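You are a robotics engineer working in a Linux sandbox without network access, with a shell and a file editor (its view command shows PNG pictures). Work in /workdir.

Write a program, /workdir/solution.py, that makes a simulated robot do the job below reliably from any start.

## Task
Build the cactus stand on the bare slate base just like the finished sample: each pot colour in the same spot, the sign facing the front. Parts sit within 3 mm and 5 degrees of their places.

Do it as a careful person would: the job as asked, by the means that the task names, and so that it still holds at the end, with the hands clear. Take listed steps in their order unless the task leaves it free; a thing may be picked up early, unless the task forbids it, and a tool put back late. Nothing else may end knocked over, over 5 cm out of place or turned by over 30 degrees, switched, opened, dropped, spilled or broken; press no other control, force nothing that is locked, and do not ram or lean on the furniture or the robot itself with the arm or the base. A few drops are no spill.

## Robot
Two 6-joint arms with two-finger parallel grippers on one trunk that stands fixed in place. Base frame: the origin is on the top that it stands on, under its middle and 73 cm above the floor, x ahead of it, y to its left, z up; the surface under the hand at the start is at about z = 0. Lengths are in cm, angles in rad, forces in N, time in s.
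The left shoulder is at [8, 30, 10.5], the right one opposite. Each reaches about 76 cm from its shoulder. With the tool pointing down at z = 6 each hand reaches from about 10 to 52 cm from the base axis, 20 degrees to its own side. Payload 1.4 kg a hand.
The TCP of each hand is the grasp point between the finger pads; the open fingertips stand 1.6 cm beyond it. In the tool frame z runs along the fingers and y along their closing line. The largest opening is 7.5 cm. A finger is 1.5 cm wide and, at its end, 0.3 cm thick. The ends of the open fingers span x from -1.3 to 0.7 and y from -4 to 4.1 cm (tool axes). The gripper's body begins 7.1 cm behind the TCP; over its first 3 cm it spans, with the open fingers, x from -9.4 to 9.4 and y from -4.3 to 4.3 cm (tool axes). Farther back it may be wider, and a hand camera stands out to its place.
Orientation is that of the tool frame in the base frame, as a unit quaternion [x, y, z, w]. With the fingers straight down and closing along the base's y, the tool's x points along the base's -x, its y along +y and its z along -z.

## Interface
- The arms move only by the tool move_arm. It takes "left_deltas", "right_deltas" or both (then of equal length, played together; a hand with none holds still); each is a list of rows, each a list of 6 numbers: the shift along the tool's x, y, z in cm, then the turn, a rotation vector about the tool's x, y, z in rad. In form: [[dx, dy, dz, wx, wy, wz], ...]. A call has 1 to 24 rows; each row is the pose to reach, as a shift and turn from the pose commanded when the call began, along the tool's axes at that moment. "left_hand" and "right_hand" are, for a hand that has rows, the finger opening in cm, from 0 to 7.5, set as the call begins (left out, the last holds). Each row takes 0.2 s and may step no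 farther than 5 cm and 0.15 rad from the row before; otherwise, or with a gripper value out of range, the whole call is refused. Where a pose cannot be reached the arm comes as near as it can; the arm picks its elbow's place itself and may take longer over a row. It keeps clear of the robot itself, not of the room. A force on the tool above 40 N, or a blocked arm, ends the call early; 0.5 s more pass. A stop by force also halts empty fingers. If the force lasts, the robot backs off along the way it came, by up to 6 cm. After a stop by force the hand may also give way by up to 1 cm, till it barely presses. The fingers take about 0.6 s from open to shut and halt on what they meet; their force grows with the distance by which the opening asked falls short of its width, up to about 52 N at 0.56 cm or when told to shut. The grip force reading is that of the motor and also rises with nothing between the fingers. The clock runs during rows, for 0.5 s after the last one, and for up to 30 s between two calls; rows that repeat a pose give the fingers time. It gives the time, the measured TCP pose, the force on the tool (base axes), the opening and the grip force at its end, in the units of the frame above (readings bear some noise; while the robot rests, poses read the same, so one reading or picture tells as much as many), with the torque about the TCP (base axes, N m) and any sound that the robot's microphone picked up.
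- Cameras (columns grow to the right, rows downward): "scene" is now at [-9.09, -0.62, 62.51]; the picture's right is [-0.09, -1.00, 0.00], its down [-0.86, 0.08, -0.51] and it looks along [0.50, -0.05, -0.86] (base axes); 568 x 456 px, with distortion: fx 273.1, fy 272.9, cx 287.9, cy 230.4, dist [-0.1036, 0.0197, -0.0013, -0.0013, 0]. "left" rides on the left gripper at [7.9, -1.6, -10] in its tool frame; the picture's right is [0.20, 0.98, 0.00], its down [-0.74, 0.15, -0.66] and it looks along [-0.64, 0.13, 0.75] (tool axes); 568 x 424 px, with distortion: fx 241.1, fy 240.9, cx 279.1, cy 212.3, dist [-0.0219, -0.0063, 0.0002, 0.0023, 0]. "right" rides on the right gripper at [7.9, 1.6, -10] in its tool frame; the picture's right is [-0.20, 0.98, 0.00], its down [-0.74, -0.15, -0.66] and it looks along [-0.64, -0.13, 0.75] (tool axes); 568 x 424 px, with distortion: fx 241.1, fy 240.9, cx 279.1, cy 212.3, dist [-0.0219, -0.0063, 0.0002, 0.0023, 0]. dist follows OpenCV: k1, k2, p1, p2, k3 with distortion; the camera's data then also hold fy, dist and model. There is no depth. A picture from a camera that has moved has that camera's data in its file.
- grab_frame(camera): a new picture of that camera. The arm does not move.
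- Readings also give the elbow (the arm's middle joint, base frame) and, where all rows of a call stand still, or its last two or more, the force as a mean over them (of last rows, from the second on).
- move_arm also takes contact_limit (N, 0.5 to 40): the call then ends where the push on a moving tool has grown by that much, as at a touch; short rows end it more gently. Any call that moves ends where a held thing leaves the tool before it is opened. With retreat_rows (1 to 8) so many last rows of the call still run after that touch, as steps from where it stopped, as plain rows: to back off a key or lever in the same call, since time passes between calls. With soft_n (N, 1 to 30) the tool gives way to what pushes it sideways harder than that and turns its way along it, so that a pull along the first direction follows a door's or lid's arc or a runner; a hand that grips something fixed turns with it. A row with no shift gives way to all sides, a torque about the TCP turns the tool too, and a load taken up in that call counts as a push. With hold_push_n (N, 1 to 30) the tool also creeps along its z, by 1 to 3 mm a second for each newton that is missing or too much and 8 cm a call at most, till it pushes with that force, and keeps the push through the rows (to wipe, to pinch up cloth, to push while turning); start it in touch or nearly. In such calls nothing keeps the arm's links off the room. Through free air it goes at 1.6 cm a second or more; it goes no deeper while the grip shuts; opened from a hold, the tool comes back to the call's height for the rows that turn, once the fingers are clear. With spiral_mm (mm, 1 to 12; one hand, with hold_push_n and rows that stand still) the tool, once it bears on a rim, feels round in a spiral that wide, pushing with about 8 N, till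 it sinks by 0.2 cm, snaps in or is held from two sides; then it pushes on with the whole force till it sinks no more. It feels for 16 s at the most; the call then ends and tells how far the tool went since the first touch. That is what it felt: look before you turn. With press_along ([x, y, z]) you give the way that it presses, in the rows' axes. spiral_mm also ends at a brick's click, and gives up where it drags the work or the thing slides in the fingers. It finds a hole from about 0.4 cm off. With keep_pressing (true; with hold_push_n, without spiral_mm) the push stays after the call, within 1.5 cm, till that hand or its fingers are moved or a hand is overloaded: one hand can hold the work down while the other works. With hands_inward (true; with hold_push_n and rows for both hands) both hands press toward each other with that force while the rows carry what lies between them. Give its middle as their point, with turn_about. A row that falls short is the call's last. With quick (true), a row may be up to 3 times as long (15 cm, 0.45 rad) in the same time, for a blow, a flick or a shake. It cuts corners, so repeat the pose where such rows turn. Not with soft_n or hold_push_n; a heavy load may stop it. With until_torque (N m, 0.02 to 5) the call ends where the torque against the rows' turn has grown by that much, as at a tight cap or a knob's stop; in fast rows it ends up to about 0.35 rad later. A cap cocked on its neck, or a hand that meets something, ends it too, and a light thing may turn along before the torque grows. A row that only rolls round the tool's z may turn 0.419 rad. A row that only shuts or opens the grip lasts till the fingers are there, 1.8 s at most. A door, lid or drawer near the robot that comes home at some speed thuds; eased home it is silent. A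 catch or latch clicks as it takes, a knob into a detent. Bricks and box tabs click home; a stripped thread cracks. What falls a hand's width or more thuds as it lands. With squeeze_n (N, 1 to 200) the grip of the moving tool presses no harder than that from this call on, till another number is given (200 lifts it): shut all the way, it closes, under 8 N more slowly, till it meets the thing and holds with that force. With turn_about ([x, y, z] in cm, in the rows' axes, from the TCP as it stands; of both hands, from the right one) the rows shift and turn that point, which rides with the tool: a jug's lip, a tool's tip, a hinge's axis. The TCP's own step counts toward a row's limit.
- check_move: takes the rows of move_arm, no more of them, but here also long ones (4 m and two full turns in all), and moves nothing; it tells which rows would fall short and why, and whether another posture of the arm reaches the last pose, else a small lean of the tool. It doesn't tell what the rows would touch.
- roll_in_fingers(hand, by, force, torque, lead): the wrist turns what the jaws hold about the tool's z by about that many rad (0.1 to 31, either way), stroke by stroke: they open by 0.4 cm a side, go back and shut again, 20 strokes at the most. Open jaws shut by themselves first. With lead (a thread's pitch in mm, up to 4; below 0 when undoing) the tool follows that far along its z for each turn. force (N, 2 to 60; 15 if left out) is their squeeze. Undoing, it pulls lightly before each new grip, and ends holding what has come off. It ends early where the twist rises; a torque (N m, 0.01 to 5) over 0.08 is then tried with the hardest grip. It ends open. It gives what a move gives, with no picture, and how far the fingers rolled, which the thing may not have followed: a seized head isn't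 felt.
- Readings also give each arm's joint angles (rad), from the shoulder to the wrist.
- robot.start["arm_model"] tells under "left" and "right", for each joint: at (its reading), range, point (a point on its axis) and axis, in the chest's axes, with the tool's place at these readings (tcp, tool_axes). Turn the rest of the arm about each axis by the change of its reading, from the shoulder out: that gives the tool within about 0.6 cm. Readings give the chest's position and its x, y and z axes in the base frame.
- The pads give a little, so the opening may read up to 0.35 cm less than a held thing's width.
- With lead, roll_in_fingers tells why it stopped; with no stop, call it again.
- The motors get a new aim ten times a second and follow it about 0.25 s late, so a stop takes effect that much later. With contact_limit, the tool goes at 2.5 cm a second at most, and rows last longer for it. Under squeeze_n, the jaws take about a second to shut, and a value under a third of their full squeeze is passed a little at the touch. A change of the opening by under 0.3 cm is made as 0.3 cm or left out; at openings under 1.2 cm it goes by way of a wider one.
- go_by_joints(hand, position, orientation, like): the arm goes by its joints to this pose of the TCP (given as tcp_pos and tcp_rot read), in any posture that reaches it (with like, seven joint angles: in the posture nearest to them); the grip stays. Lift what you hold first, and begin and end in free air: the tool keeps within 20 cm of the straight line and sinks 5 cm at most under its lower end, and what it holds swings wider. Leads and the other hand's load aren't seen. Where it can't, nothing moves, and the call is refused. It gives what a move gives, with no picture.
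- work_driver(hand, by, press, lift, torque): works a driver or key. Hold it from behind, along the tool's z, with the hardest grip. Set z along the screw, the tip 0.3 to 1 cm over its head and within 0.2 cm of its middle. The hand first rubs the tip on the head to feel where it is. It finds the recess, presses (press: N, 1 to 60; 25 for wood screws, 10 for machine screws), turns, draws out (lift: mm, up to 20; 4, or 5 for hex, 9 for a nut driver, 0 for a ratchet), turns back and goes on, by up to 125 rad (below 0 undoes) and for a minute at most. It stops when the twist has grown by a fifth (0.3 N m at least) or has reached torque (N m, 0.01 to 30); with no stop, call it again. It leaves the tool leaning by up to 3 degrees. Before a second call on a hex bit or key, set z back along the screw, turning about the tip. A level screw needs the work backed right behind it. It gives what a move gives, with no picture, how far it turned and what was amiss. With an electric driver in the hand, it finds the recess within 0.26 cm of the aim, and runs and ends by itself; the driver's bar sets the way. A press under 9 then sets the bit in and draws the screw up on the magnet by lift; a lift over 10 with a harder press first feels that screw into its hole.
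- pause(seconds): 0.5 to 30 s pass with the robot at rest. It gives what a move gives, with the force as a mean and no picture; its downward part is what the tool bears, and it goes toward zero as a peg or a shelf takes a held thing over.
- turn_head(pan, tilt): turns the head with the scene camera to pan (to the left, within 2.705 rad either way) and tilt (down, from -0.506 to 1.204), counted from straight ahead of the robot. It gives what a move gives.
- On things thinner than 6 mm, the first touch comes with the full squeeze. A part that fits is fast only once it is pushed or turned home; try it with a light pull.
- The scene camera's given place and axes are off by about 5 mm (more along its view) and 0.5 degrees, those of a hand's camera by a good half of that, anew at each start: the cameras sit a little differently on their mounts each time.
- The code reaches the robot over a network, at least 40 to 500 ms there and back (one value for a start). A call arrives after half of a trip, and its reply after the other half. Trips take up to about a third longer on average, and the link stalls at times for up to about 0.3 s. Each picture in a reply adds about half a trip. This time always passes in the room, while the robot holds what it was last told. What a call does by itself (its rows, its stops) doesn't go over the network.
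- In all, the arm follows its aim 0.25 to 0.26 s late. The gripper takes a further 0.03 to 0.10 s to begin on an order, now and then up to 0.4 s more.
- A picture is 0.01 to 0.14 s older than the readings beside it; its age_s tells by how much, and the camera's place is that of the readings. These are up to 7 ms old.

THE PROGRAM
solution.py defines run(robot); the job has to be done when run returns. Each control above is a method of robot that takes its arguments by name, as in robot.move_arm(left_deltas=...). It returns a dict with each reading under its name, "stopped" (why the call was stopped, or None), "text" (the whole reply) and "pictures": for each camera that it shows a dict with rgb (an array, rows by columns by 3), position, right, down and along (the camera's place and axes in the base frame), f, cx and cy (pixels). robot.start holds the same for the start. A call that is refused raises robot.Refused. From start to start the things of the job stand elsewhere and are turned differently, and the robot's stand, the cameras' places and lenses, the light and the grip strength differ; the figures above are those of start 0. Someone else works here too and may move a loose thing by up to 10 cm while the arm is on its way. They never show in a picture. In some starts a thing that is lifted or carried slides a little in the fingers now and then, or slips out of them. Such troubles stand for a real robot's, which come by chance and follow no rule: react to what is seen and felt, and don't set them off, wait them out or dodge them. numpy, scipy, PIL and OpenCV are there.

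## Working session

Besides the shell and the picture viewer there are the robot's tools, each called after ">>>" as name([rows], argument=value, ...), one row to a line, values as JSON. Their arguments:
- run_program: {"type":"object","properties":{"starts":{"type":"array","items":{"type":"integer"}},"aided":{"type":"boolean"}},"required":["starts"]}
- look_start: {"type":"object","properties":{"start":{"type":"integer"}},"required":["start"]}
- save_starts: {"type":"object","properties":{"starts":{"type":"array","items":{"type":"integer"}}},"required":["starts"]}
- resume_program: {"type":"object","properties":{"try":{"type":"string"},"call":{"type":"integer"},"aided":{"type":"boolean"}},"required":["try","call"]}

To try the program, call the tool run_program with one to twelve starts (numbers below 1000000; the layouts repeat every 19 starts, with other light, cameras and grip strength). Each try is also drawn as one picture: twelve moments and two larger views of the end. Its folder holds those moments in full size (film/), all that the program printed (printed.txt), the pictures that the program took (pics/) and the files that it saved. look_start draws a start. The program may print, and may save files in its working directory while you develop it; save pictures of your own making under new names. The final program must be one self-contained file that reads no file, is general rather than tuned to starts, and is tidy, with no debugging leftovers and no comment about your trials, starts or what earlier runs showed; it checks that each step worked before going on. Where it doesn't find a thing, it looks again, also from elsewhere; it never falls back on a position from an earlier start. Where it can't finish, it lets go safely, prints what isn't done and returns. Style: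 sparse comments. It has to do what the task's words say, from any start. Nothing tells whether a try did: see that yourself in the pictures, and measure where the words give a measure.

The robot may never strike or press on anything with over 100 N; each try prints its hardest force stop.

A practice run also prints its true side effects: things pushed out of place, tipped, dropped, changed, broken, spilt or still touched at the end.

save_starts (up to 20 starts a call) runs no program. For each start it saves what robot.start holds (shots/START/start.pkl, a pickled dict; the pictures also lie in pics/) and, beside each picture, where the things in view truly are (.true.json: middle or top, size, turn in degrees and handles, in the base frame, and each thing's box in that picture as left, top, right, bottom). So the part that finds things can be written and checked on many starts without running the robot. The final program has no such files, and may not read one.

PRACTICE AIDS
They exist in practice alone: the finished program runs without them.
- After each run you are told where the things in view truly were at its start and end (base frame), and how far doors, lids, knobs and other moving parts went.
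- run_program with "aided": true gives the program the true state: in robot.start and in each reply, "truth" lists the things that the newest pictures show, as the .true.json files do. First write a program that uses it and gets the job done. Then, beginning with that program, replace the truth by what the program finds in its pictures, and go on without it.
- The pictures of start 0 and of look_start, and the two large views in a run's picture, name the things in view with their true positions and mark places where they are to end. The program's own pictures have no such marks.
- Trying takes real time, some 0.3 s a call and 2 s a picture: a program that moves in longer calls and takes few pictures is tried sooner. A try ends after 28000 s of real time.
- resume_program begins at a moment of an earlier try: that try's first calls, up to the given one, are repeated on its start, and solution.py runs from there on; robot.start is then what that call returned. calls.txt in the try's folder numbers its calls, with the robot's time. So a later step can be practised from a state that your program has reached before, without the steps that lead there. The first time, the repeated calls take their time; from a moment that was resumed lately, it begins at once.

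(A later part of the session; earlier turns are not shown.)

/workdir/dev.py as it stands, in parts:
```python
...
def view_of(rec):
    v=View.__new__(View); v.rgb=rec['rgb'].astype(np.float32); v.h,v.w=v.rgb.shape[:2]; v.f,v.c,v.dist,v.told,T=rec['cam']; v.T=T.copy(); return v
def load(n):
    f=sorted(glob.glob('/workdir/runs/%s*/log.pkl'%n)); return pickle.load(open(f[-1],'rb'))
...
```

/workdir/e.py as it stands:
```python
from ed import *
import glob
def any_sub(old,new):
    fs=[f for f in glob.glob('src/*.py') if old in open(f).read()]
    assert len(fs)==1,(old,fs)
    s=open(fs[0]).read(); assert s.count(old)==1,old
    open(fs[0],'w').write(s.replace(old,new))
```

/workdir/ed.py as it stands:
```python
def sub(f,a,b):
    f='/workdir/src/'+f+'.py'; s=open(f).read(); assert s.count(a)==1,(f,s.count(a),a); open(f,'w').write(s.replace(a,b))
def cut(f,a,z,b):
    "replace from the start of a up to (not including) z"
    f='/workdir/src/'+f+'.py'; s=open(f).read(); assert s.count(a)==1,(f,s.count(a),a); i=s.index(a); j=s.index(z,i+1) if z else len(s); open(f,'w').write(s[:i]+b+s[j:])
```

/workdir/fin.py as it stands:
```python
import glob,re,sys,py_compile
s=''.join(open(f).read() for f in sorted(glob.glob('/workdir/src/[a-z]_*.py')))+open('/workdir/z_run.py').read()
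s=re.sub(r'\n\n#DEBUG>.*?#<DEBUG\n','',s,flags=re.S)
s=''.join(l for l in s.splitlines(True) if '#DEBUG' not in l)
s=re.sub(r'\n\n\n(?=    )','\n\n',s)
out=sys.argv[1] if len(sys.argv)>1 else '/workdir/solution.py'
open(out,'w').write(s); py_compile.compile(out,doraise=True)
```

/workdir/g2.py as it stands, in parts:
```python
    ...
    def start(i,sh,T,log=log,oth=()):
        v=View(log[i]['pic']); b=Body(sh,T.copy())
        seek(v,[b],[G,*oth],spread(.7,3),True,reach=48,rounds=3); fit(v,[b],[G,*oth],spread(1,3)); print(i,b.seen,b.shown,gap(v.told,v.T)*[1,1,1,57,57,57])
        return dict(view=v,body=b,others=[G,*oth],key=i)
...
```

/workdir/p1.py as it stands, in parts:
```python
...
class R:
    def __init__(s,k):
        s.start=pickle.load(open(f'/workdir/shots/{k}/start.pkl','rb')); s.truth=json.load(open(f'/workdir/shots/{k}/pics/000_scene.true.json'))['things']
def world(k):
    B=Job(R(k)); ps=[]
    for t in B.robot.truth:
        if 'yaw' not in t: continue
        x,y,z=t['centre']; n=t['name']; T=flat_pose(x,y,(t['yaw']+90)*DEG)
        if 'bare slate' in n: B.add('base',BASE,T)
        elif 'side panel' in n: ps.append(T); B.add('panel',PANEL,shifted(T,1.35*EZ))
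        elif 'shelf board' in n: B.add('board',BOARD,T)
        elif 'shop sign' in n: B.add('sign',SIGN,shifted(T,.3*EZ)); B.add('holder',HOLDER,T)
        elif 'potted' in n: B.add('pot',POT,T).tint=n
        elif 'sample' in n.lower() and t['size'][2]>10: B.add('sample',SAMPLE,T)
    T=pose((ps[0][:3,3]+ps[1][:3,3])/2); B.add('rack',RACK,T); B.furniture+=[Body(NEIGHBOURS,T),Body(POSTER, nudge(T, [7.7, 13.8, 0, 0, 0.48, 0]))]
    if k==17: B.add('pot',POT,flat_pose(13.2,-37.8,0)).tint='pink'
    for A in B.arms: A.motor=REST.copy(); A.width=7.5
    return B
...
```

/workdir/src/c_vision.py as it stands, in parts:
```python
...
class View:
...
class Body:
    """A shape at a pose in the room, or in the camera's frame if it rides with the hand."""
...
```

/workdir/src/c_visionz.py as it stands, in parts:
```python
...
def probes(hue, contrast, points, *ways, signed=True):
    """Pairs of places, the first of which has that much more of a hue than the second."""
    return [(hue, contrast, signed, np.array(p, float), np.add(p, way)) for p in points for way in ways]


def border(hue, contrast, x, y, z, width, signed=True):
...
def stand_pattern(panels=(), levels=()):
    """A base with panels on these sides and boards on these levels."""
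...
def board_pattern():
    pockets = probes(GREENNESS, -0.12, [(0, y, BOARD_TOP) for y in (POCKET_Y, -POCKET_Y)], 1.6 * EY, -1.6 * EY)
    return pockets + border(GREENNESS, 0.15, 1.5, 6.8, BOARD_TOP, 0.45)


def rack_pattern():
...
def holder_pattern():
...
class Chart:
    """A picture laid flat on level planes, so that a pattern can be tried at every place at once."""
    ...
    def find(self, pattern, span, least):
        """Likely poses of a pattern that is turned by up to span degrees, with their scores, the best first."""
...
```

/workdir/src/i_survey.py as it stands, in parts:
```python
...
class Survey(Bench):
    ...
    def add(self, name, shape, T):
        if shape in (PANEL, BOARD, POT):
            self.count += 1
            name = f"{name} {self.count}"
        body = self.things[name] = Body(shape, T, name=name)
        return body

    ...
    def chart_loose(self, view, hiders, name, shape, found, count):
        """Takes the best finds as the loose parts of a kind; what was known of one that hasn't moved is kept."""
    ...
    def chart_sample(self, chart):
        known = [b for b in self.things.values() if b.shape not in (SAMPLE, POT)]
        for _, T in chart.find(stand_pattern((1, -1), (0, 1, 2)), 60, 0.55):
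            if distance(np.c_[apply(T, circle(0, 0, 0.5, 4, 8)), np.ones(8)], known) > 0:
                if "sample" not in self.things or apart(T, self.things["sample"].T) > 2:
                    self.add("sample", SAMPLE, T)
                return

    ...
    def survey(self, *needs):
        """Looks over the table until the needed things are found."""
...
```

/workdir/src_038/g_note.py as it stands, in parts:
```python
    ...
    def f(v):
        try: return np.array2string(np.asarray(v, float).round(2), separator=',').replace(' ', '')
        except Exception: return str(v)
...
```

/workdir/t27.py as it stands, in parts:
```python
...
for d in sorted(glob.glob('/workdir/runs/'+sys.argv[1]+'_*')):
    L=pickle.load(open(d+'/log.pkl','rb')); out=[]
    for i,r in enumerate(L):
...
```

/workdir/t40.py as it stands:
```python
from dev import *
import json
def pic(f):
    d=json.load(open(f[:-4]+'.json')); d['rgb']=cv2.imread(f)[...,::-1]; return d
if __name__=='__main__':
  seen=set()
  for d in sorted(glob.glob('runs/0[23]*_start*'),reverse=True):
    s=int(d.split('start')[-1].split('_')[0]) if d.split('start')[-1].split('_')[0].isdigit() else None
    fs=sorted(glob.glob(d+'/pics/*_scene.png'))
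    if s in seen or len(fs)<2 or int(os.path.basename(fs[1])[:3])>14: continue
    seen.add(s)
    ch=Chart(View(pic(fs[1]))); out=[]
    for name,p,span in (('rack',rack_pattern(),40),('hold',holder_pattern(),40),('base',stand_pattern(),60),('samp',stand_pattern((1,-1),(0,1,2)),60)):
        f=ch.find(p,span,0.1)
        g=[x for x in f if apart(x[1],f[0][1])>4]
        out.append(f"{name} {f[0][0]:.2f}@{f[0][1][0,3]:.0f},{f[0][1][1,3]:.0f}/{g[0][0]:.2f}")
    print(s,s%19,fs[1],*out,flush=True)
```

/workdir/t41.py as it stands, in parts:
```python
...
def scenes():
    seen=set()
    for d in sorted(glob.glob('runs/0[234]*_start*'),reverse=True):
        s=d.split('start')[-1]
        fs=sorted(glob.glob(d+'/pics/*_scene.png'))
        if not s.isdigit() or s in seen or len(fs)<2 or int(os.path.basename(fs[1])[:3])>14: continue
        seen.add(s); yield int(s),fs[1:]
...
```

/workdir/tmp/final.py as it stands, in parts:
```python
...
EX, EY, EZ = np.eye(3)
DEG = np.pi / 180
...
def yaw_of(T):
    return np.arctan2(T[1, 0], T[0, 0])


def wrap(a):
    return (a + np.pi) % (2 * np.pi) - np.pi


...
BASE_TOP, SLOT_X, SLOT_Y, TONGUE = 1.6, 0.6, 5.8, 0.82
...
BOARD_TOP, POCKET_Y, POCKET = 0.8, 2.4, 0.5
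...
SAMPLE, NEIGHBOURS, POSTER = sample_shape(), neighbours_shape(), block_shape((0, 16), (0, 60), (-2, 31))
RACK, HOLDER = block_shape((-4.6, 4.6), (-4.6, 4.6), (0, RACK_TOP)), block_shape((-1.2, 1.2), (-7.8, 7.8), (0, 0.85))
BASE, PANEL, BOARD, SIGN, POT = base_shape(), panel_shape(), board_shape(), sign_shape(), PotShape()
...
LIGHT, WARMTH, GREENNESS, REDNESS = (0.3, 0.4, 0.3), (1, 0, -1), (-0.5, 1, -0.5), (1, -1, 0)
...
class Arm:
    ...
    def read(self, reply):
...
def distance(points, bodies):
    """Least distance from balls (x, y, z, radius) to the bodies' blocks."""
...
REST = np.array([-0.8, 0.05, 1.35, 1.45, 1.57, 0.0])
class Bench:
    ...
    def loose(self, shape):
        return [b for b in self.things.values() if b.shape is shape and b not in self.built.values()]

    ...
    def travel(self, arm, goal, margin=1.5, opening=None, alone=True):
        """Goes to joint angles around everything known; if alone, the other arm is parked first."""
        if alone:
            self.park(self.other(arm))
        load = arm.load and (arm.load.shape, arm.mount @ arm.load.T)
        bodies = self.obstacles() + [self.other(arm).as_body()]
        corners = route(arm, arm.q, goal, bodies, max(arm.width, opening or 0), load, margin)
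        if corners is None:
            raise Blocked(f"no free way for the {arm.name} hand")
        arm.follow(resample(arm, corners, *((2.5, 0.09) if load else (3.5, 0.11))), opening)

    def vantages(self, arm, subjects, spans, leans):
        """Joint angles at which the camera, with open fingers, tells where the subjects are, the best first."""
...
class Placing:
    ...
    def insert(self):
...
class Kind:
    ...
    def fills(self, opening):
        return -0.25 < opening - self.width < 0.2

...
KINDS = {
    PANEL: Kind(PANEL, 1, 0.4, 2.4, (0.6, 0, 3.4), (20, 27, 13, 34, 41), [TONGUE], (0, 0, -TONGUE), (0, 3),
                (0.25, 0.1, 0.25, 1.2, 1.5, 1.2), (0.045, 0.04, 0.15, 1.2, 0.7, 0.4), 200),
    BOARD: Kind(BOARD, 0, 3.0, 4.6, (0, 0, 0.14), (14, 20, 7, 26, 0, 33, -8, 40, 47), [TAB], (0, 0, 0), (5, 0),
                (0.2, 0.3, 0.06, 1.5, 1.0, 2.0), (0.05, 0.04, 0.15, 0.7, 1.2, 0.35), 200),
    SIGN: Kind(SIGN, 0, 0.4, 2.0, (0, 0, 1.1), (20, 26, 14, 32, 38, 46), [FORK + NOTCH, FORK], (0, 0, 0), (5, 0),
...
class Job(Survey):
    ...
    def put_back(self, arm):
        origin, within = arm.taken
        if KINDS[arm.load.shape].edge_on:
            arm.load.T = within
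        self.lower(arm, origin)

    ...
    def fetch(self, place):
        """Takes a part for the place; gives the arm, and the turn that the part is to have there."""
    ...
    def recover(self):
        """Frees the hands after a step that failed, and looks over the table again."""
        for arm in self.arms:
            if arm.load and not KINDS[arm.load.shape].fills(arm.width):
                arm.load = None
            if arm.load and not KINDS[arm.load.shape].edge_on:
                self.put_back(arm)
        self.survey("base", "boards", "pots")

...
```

```bash
cd /workdir && cat > t47.py <<'EOF'
from t41 import *
def truth(k,name):
    return [t['centre'][:2] for t in json.load(open(f'shots/{k}/pics/000_scene.true.json'))['things'] if name in t['name']]
def pat(hue,c,slots=0,ph=None):
    out=probes(ph or hue,-0.8*c,[(0,y,BOARD_TOP) for y in (POCKET_Y,-POCKET_Y)],1.6*EY,-1.6*EY)+border(hue,c,1.5,6.8,BOARD_TOP,0.45)
    if slots: out+=probes(LIGHT,-slots,[(0,y,BOARD_TOP) for y in (SLOT_Y,-SLOT_Y)],0.7*EY,-0.7*EY)
    return out
V={'old':pat(GREENNESS,.15),'g08':pat(GREENNESS,.08),'g1s':pat(GREENNESS,.1,.25),'g08s':pat(GREENNESS,.08,.2),'g06s':pat(GREENNESS,.06,.2),'g1sm':pat(GREENNESS,.1,.25,MINT)}
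R={k:[] for k in V}
for s,fs in scenes():
    ch=Chart(View(pic(fs[0]))); E=np.array(truth(s%19,'shelf board'))
    if len(E)<3: print(s,len(E)); continue
    r=ch.find(rack_pattern(),40,.1); S=ch.find(stand_pattern((1,-1),(0,1,2)),60,.1); B=ch.find(stand_pattern(),60,.1)[0][1]; H=ch.find(holder_pattern(),40,.6)[0][1]
    known=[Body(RACK,r[0][1]),Body(NEIGHBOURS,r[0][1]),Body(BASE,B),Body(HOLDER,H),Body(SAMPLE,S[0][1])]
    ok=lambda T: distance(np.r_[T[:3,3],.8][None],known)>0
    for k,p in V.items():
        bb=[]
        for x in ch.find(p,90,.2):
            if ok(x[1]) and all(distance(np.r_[x[1][:3,3],.8][None],[Body(BOARD,y[1])])>0 for y in bb): bb.append(x)
        d=cdist([x[1][:2,3] for x in bb],E)
        t=min(max([x[0] for x,dd in zip(bb,d) if dd[j]<2.5],default=0) for j in range(3)); g=[x for x,dd in zip(bb,d) if dd.min()>=2.5][0]
        R[k].append((s,t,g[0],*g[1][:2,3]))
for k,r in R.items():
    r=np.array(r); print(k,len(r),'true',np.sort(r[:,1])[:6],np.median(r[:,1]).round(2),'false',np.percentile(r[:,2],[50,95,100]),'margin',np.percentile(r[:,1]-r[:,2],[0,5,50]),r[r[:,2].argmax()])
EOF
time python t47.py
```

```text
old 55 true [0.377 0.421 0.444 0.483 0.492 0.506] 0.56 false [0.374 0.439 0.492] margin [0.056 0.079 0.194] [145.      0.626   0.492  59.25  -33.5  ]
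g08 55 true [0.617 0.656 0.673 0.74  0.749 0.757] 0.8 false [0.52  0.598 0.636] margin [0.132 0.157 0.287] [145.      0.855   0.636  59.25  -33.5  ]
g1s 55 true [0.543 0.558 0.569 0.608 0.63  0.631] 0.72 false [0.42  0.485 0.548] margin [0.137 0.17  0.31 ] [ 99.      0.715   0.548  63.25  -40.25 ]
g08s 55 true [0.628 0.64  0.64  0.692 0.716 0.717] 0.79 false [0.461 0.535 0.606] margin [0.184 0.2   0.335] [ 99.      0.79    0.606  63.25  -40.25 ]
g06s 55 true [0.716 0.718 0.738 0.778 0.8   0.804] 0.86 false [0.506 0.593 0.663] margin [0.201 0.234 0.351] [ 99.      0.865   0.663  63.25  -40.25 ]
g1sm 55 true [0.572 0.589 0.625 0.648 0.665 0.666] 0.75 false [0.426 0.504 0.56 ] margin [0.165 0.188 0.326] [ 99.      0.747   0.56   63.25  -40.   ]
real	4m7.052s
user	3m52.492s
sys	0m6.762s
```

```bash
cd /workdir && python - <<'EOF'
import sys; sys.path.insert(0,'/workdir')
from e import *
any_sub("""    pockets = probes(GREENNESS, -0.12, [(0, y, BOARD_TOP) for y in (POCKET_Y, -POCKET_Y)], 1.6 * EY, -1.6 * EY)
    return pockets + border(GREENNESS, 0.15, 1.5, 6.8, BOARD_TOP, 0.45)
""","""    pockets = probes(GREENNESS, -0.064, [(0, y, BOARD_TOP) for y in (POCKET_Y, -POCKET_Y)], 1.6 * EY, -1.6 * EY)
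    slots = probes(LIGHT, -0.2, [(0, y, BOARD_TOP) for y in (SLOT_Y, -SLOT_Y)], 0.7 * EY, -0.7 * EY)
    return pockets + slots + border(GREENNESS, 0.08, 1.5, 6.8, BOARD_TOP, 0.45)
""")
EOF
grep -n "def survey" -A22 src/i_survey.py; grep -n "def chart_sample" -A10 src/i_survey.py
cat > t48.py <<'EOF'
from t41 import *
def truth(k,name):
    return [t['centre'][:2] for t in json.load(open(f'shots/{k}/pics/000_scene.true.json'))['things'] if name in t['name']]
for d in sorted(glob.glob('runs/038*'))+glob.glob('runs/037_start150')+glob.glob('runs/030_start105'):
    L=pickle.load(open(d+'/log.pkl','rb')); s=int(d.split('start')[-1]); E=np.array(truth(s%19,'shelf board'))
    first=[i for i,r in enumerate(L) if r['tag'].startswith('plan')][0]
    idx=[i for i,r in enumerate(L[:first]) if 'rgb' in r and not r['tag'].startswith(('calib','stayed'))]
    seen=set(); out=[]
    for i in idx:
        v=view_of(L[i]); key=v.rgb[100,100:110].tobytes()
        if key in seen or abs(v.T[2,3])>55: continue
        seen.add(key); ch=Chart(v); F=ch.find(board_pattern(),90,.5); S=ch.find(stand_pattern((1,-1),(0,1,2)),60,.45)
        F=[x for x in F if not (x[1][0,3]>42 and x[1][1,3]<-15)]
        dd=[np.linalg.norm(E-x[1][:2,3],axis=1).min() for x in F]
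        out.append(L[i]['tag'][:4]+':'+' '.join([f"T{x[0]:.2f}" for x,q in zip(F,dd) if q<1.8]+[f"F{x[0]:.2f}@{x[1][0,3]:.0f},{x[1][1,3]:.0f}" for x,q in zip(F,dd) if q>7][:1]+[f"S{x[0]:.2f}@{x[1][0,3]:.0f},{x[1][1,3]:.0f}" for x in S[:1]]))
    print(s,' | '.join(out))
EOF
python t48.py
```

```text
124:    def survey(self, *needs):
125-        """Looks over the table until the needed things are found."""
126-        for view, hiders in self.overviews():
127-            chart, boards, pots = Chart(view), self.count_due(BOARD), self.count_due(POT)
128-            self.chart_fixtures(chart)
129-            self.chart_base(chart)
130-            found = chart.find(board_pattern(), 90, 0.42)
131-            self.chart_loose(view, hiders, "board", BOARD, [f for f in found if f[0] > 0.49], boards)
132-            self.chart_sample(chart)
133-            self.chart_loose(view, hiders, "board", BOARD, found, boards)
134-            self.chart_loose(view, hiders, "pot", POT, chart.find_pots(0.45), pots and pots + 2)
135-            note("survey", None, view, [b for b in self.things.values()], things=[(b.name, *b.T[:2, 3].round(1).tolist(), round(yaw_of(b.T) / DEG)) for b in self.things.values()])  #DEBUG
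136-            if not self.missing(needs):
137-                return
138-        raise Trouble(f"the {' and the '.join(self.missing(needs))} can't be found")
139-
140-    def find(self, *needs):
141-        if self.missing(needs):
142-            self.survey(*needs)
143-
144-    def base_stayed(self):
145-        view, seen = next(self.overviews())[0], Body(BASE, self.base.T.copy())
146-        score = search(view, [seen], (), spread([0.3, 0.3, 0.01], [0.01, 0.01, 2]), False, 0.6, 0)
107:    def chart_sample(self, chart):
108-        known = [b for b in self.things.values() if b.shape not in (SAMPLE, POT)]
109-        for _, T in chart.find(stand_pattern((1, -1), (0, 1, 2)), 60, 0.55):
110-            if distance(np.c_[apply(T, circle(0, 0, 0.5, 4, 8)), np.ones(8)], known) > 0:
111-                if "sample" not in self.things or apart(T, self.things["sample"].T) > 2:
112-                    self.add("sample", SAMPLE, T)
113-                return
114-
115-    def count_due(self, shape):
116-        """How many loose parts of a shape there should be."""
117-        held = sum(bool(arm.load) and arm.load.shape is shape for arm in self.arms)
134 samp:S0.85@56,-28 | insp: | insp:F0.50@27,-44 | part:T0.83 T0.54 | part:T0.86
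137 samp:S0.85@48,-31 | insp:S0.54@62,-48 | insp:F0.52@26,-35 | part:T0.86 T0.75 S0.46@30,8 | part:
138 samp:S0.85@48,-28 | insp:T0.52 S0.47@25,-16 | insp:T0.76 T0.70 T0.68 S0.46@26,-16 | insp:F0.51@20,-24 | insp:T0.65 S0.46@26,-29 | part:T0.88 T0.82 | part:
142 samp:S0.82@49,-32 | insp: | insp: | part:F0.50@24,-36 | part:F0.53@41,-6
143 samp:S0.82@51,-33 | insp:F0.51@24,-20 S0.48@64,-38 | insp:F0.55@48,0 | insp:T0.58 S0.46@26,-28 | part:T0.54 | part:T0.67
145 samp:S0.85@49,-30 | insp:S0.59@48,-29 | insp:T0.68 T0.66 | insp:T0.54 F0.65@19,-6 S0.47@24,-14 | part:T0.86 T0.56 | part:T0.89 T0.78 | part:T0.75 S0.51@49,-30
149 samp:S0.86@52,-32 | insp:T0.77 T0.68 S0.47@32,27 | insp: | insp:F0.50@32,-39 | part:T0.54 T0.54 | part:
151 samp:S0.83@47,-25 | insp:F0.53@29,-41 | insp:T0.72 T0.57 | part:T0.58 | part:S0.52@47,-25
152 samp:S0.86@55,-28 | insp: | insp:F0.52@23,-44 | part:T0.69 T0.66 | part:T0.67 S0.54@55,-28
157 samp:S0.86@49,-28 | insp:T0.54 S0.47@26,-19 | insp:T0.50 | insp:T0.54 T0.53 T0.51 S0.47@25,-18 | part:T0.77 T0.63 S0.47@51,-44 | part:T0.94
163 samp:S0.87@48,-36 | insp:T0.73 S0.49@27,-28 | insp:T0.80 T0.59 S0.51@27,6 | insp: | part:S0.45@48,-50 | part:
169 samp:S0.84@47,-34 | insp:T0.64 | insp:T0.79 T0.78 S0.46@28,-20 | insp:S0.45@46,-27 | insp: | surv:S0.49@47,-33 | insp: | part:T0.95 | part:
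150 samp:S0.83@47,-34 | insp:T0.65 T0.62 T0.53 S0.51@26,-13 | insp:F0.53@36,-41 S0.47@45,-15 | insp:T0.84 T0.79 | part:T0.93
105 samp:S0.88@51,-34 | insp:S0.47@41,28 | insp:T0.54 | insp:T0.56 T0.52 F0.52@49,-7
```

```bash
cd /workdir && python - <<'EOF'
import sys; sys.path.insert(0,'/workdir')
from e import *
any_sub("""            found = chart.find(board_pattern(), 90, 0.42)
            self.chart_loose(view, hiders, "board", BOARD, [f for f in found if f[0] > 0.49], boards)
            self.chart_sample(chart)
            self.chart_loose(view, hiders, "board", BOARD, found, boards)
""","""            self.chart_sample(chart)
            self.chart_loose(view, hiders, "board", BOARD, chart.find(board_pattern(), 90, 0.56), boards)
""")
any_sub("if b.shape not in (SAMPLE, POT)]\n        for _, T in chart.find(stand_pattern((1, -1), (0, 1, 2)), 60, 0.55):","if b.shape in (BASE, RACK, HOLDER)]\n        for _, T in chart.find(stand_pattern((1, -1), (0, 1, 2)), 60, 0.58):")
EOF
cat > t49.py <<'EOF'
from t41 import *
def truth(k,name):
    return [(*t['centre'][:2],t.get('yaw',0)) for t in json.load(open(f'shots/{k}/pics/000_scene.true.json'))['things'] if name in t['name']]
class R:
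    def __init__(s,k): s.start=pickle.load(open(f'/workdir/shots/{k}/start.pkl','rb'))
for s,fs in scenes():
    J=Job(R(s%19))
    for A in J.arms: A.motor=REST.copy(); A.width=7.5
    J.overviews=lambda: iter([(View(pic(fs[0])),[])])
    try: J.survey("base","rack","sample","holder","boards"); m=''
    except Trouble as e: m=str(e)
    def off(shape,name,half=False):
        E=np.array(truth(s%19,name)); o=[]
        for b in J.loose(shape):
            k=np.linalg.norm(E[:,:2]-b.T[:2,3],axis=1).argmin(); a=wrap((yaw_of(b.T)-(E[k,2]+90)*DEG)*(1+half))/(1+half)/DEG
            o.append((np.linalg.norm(E[k,:2]-b.T[:2,3]),abs(a)))
        return np.max(o,0).round(1)
    print(s,m,off(BOARD,'shelf board',True),off(PANEL,'side panel'),off(SAMPLE,'ample stand') if truth(s%19,'ample stand') else J.things['sample'].T[:2,3],end=' ;; ')
EOF
python t49.py
```

```text
169  [0.4 1. ] [0.6 2. ] [1.1 4. ] ;; 163  [1.9 2. ] [2.4 2. ] [2.3 1. ] ;; 157  [1.1 2. ] [1.5 1. ] [1.3 2. ] ;; 152  [0.4 3. ] [0.4 2. ] [ 55.25 -28.  ] ;; 151  [0.4 1. ] [0.4 2. ] [0.7 1. ] ;; 149  [0.3 1. ] [0.4 4. ] [ 52.   -32.25] ;; 145  [0.6 2. ] [0.5 2. ] [0.5 4. ] ;; 143  [0.3 1. ] [0.4 2. ] [0.1 1. ] ;; 142  [1.1 1. ] [1. 1.] [1.1 2. ] ;; 138  [0.6 2. ] [0.8 2. ] [0.2 2. ] ;; 137  [0.7 2. ] [0.8 2. ] [0.2 1. ] ;; 134  [0.8 2. ] [1.3 1. ] [ 56.25 -28.25] ;; 150  [0.5 1. ] [0.5 2. ] [0.4 2. ] ;; 148  [0.4 2. ] [0.6 2. ] [0.6 2. ] ;; 147  [0.4 1. ] [0.3 1. ] [ 53.   -32.75] ;; 146 the boards can't be found [0.9 1. ] [0.8 2. ] [ 50.75 -34.25] ;; 144  [1. 2.] [1. 2.] [0.4 1. ] ;; 141  [0.5 2. ] [0.8 2. ] [ 51.5 -22. ] ;; 140  [0.7 2. ] [0.8 1. ] [0.5 0. ] ;; 139  [0.4 2. ] [0.3 2. ] [0.3 0. ] ;; 136  [0.4 2. ] [0.6 2. ] [ 57.75 -23.  ] ;; 135  [0.4 3. ] [0.4 2. ] [ 57.   -27.75] ;; 133  [0.7 3. ] [0.8 2. ] [ 55.25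 -28.  ] ;; 128  [0.4 1. ] [0.8 1. ] [ 53.25 -32.75] ;; 125  [1.2 2. ] [1.3 2. ] [1.5 1. ] ;; 113  [0.2 1. ] [0.3 2. ] [0.7 1. ] ;; 112  [0.2 1. ] [0.4 4. ] [0.8 2. ] ;; 104  [0.6 1. ] [0.4 1. ] [0.7 1. ] ;; 102  [0.7 2. ] [0.6 1. ] [1.2 0. ] ;; 101  [0.7 2. ] [0.7 2. ] [0.1 0. ] ;; 96  [0.9 2. ] [0.6 1. ] [ 56.   -26.75] ;; 111  [0.9 1. ] [1.4 2. ] [ 50.75 -31.75] ;; 110  [1. 2.] [0.8 1. ] [0.6 2. ] ;; 107  [0.4 2. ] [0.1 1. ] [0.9 5. ] ;; 105  [1.2 1. ] [1. 1.] [1.6 1. ] ;; 99  [0.7 2. ] [0.5 1. ] [0.4 1. ] ;; 98  [1. 1.] [0.9 2. ] [ 59.   -22.25] ;; 103  [0.9 4. ] [0.9 2. ] [ 52.25 -22.  ] ;; 100  [0.6 2. ] [0.8 2. ] [0.5 2. ] ;; 97  [1.1 3. ] [1.1 2. ] [ 57.  -26.5] ;; 95  [0.6 3. ] [0.6 1. ] [ 55.  -28.5] ;; 109  [0.8 3. ] [0.8 1. ] [ 53.25 -32.5 ] ;; 108  [0.6 1. ] [0.9 2. ] [ 51.25 -33.5 ] ;; 106  [1.3 2. ] [1.4 1. ] [1.1 1. ] ;; 30  [0.6 2. ] [0.5 2. ] [0.2 1. ] ;; 25  [0.6 2. ] [0.9 2. ] [0.4 0. ] ;; 21  [0.9 3. ] [0.8 1. ] [ 56.  -26.5] ;; 19  [0.3 3. ] [0.2 1. ] [ 55.   -28.25] ;; 28  [0.5 1. ] [0.5 2. ] [1. 2.] ;; 27  [0.3 2. ] [0.5 2. ] [ 51.75 -22.  ] ;; 26  [0.6 2. ] [0.8 2. ] [0.7 0. ] ;; 24  [0.9 2. ] [0.8 2. ] [0.8 2. ] ;; 23  [0.9 1. ] [0.8 1. ] [1.7 1. ] ;; 22  [0.9 2. ] [0.7 1. ] [ 58.25 -22.25] ;; 20  [0.7 1. ] [0.6 2. ] [ 55.25 -27.5 ] ;; 
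```

```bash
cd /workdir && grep -n "def fill" -A22 src/k_job.py; cat z_run.py; cat e10.py; cat x_dev.py | head -60
```

```text
31:    def fills(self, opening):
32-        return -0.25 < opening - self.width < 0.2
33-
34-    def held(self, load, loose, depth):
35-        """How well a load's pose is known: tightly along the closing line, to depth along the line of sight."""
36-        axis, pinch = np.arange(3) == self.across, self.tip + 0.6 * EZ
37-        shift, turn = (0.02, 0.2) if self.edge_on else (0.05, 1.0)
38-        cov = np.linalg.inv(spread(np.where(axis, shift, 0.12 * loose), np.where(axis, 1.5 * loose, turn)))
39-        sight = unit((pinch - inv(load.T)[:3, 3]) * ~axis)
40-        cov[:3, :3] += (depth ** 2 - (0.12 * loose) ** 2) * np.outer(sight, sight)
41-        lever = np.eye(6)
42-        lever[:3, 3:] = np.cross(np.eye(3), pinch)
43-        return np.linalg.inv(lever @ cov @ lever.T)
44-
45-    def pinched(self, within):
46-        """The part's pose in the tool's frame once the fingers have centred and squared it."""
47-        closing = within[:3, self.across] * np.sign(within[1, self.across])
48-        tip = apply(within, self.tip)
49-        return pose(tip * [1, 0, 1], rot(np.cross(closing, EY))) @ pose(-tip) @ within
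50-
51-
52-KINDS = {
53-    PANEL: Kind(PANEL, 1, 0.4, 2.4, (0.6, 0, 3.4), (20, 27, 13, 34, 41), [TONGUE], (0, 0, -TONGUE), (0, 3),
--
414:    def fill(self, place):
415-        arm = turn = None
416-        for attempt in range(8):
417-            try:
418-                if attempt:
419-                    self.recover()
420-                if place in self.built:
421-                    return self.confirm([place])
422-                if not (arm and arm.load):
423-                    arm, turn = self.fetch(place)
424-                return Placing(self, arm, place, turn).run()
425-            except (Trouble, self.robot.Refused) as trouble:
426-                note(f"TROUBLE {trouble}")  #DEBUG
427-                snapshot(self, "trouble")  #DEBUG
428-                print(f"{describe(place)}: {trouble}")
429-                self.failed += [self.attempt] * bool(self.attempt)
430-                self.attempt = None
431-        raise Trouble(f"the {describe(place)} couldn't be put in its place")
432-
433-    def calibrate_arms(self):
434-        for arm in self.arms:
435-            self.find("base")
436-            if arm not in self.calibrated:


def run(robot):
    job = Job(robot)
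    try:
        job.prepare()
        job.build()
    except (Trouble, robot.Refused) as trouble:
        print(f"Giving up: {trouble}")
    job.finish()


def run(robot):
    B, ex = restore(robot) if STATE else (Job(Counted(robot)), {})
    try:
        try:
            if not STATE: B.prepare()
            if 'P' in ex: ex['P'].run()
            B.build()
        except (Trouble, robot.Refused) as e:
            print('Giving up:', e)
        B.finish()
    finally:
        dump(); timing()


WALL = {}; T0 = time.time()
class Counted:
    def __init__(self, robot, n=0): self._r, self.n = robot, n
    def __getattr__(self, k):
        v = getattr(self._r, k)
        if k in ('start', 'Refused') or not callable(v): return v
        def call(**kw):
            self.n += 1
            t = time.time(); out = v(**kw); w = WALL.setdefault(k, [0, 0]); w[0] += 1; w[1] += time.time() - t
            self.last = out
            return out
        return call

NAMED = ('BASE', 'PANEL', 'BOARD', 'SIGN', 'POT', 'SAMPLE', 'RACK', 'HOLDER', 'POSTER', 'NEIGHBOURS')
def snapshot(job, tag, **extra):
    class P(pickle.Pickler):
        def persistent_id(self, o):
            if o is job.robot: return 'robot'
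            for k in NAMED:
                if k in globals() and o is globals()[k]: return k
            if isinstance(o, type) and globals().get(o.__name__) is o: return o.__name__
    with open('snap_%03d_%s.pkl' % (job.robot.n, tag), 'wb') as f: P(f).dump((job.robot.n, job, extra))
    note('snapshot %d %s' % (job.robot.n, tag))

def restore(robot):
    import base64, io, zlib
    R = Counted(robot)
    class U(pickle.Unpickler):
        def persistent_load(self, k): return R if k == 'robot' else globals()[k]
    R.n, job, extra = U(io.BytesIO(zlib.decompress(base64.b64decode(STATE)))).load()
    return job, extra

def timing(): print('wall %d cpu %d' % (time.time() - T0, time.process_time()), {k: (n, round(t)) for k, (n, t) in WALL.items()})
```

```bash
cd /workdir && python - <<'EOF'
import sys; sys.path.insert(0,'/workdir')
from e import *
any_sub("""        arm = turn = None
        for attempt in range(8):
""","""        for attempt in range(8):
""")
any_sub("""                if not (arm and arm.load):
                    arm, turn = self.fetch(place)
""","""                arm, turn = next(((arm, 0) for arm in self.arms if arm.load), None) or self.fetch(place)
""")
any_sub("""            if arm.load and not KINDS[arm.load.shape].fills(arm.width):
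                arm.load = None
            if arm.load and not KINDS[arm.load.shape].edge_on:
                self.put_back(arm)
""","""            load = arm.load
            if load and not KINDS[load.shape].fills(arm.width):
                arm.load = None
                if KINDS[load.shape].edge_on:
                    self.things[load.name] = Body(load.shape, arm.taken[0], name=load.name)
            elif load and not KINDS[load.shape].edge_on:
                self.put_back(arm)
""")
s=open('z_run.py').read().replace("except (Trouble, robot.Refused) as trouble:","except (Trouble, robot.Refused, np.linalg.LinAlgError) as trouble:")
open('z_run.py','w').write(s)
EOF
rm -rf src_039; cp -r src src_039; python fin.py tmp/final.py && python lint.py; python fin.py; cmp solution.py tmp/final.py; grep -n "note(\|snapshot\|DEBUG\|open(\|pickle" solution.py
```

```text
attrs never read []
unused local points {'eye'}
2118 lines
```

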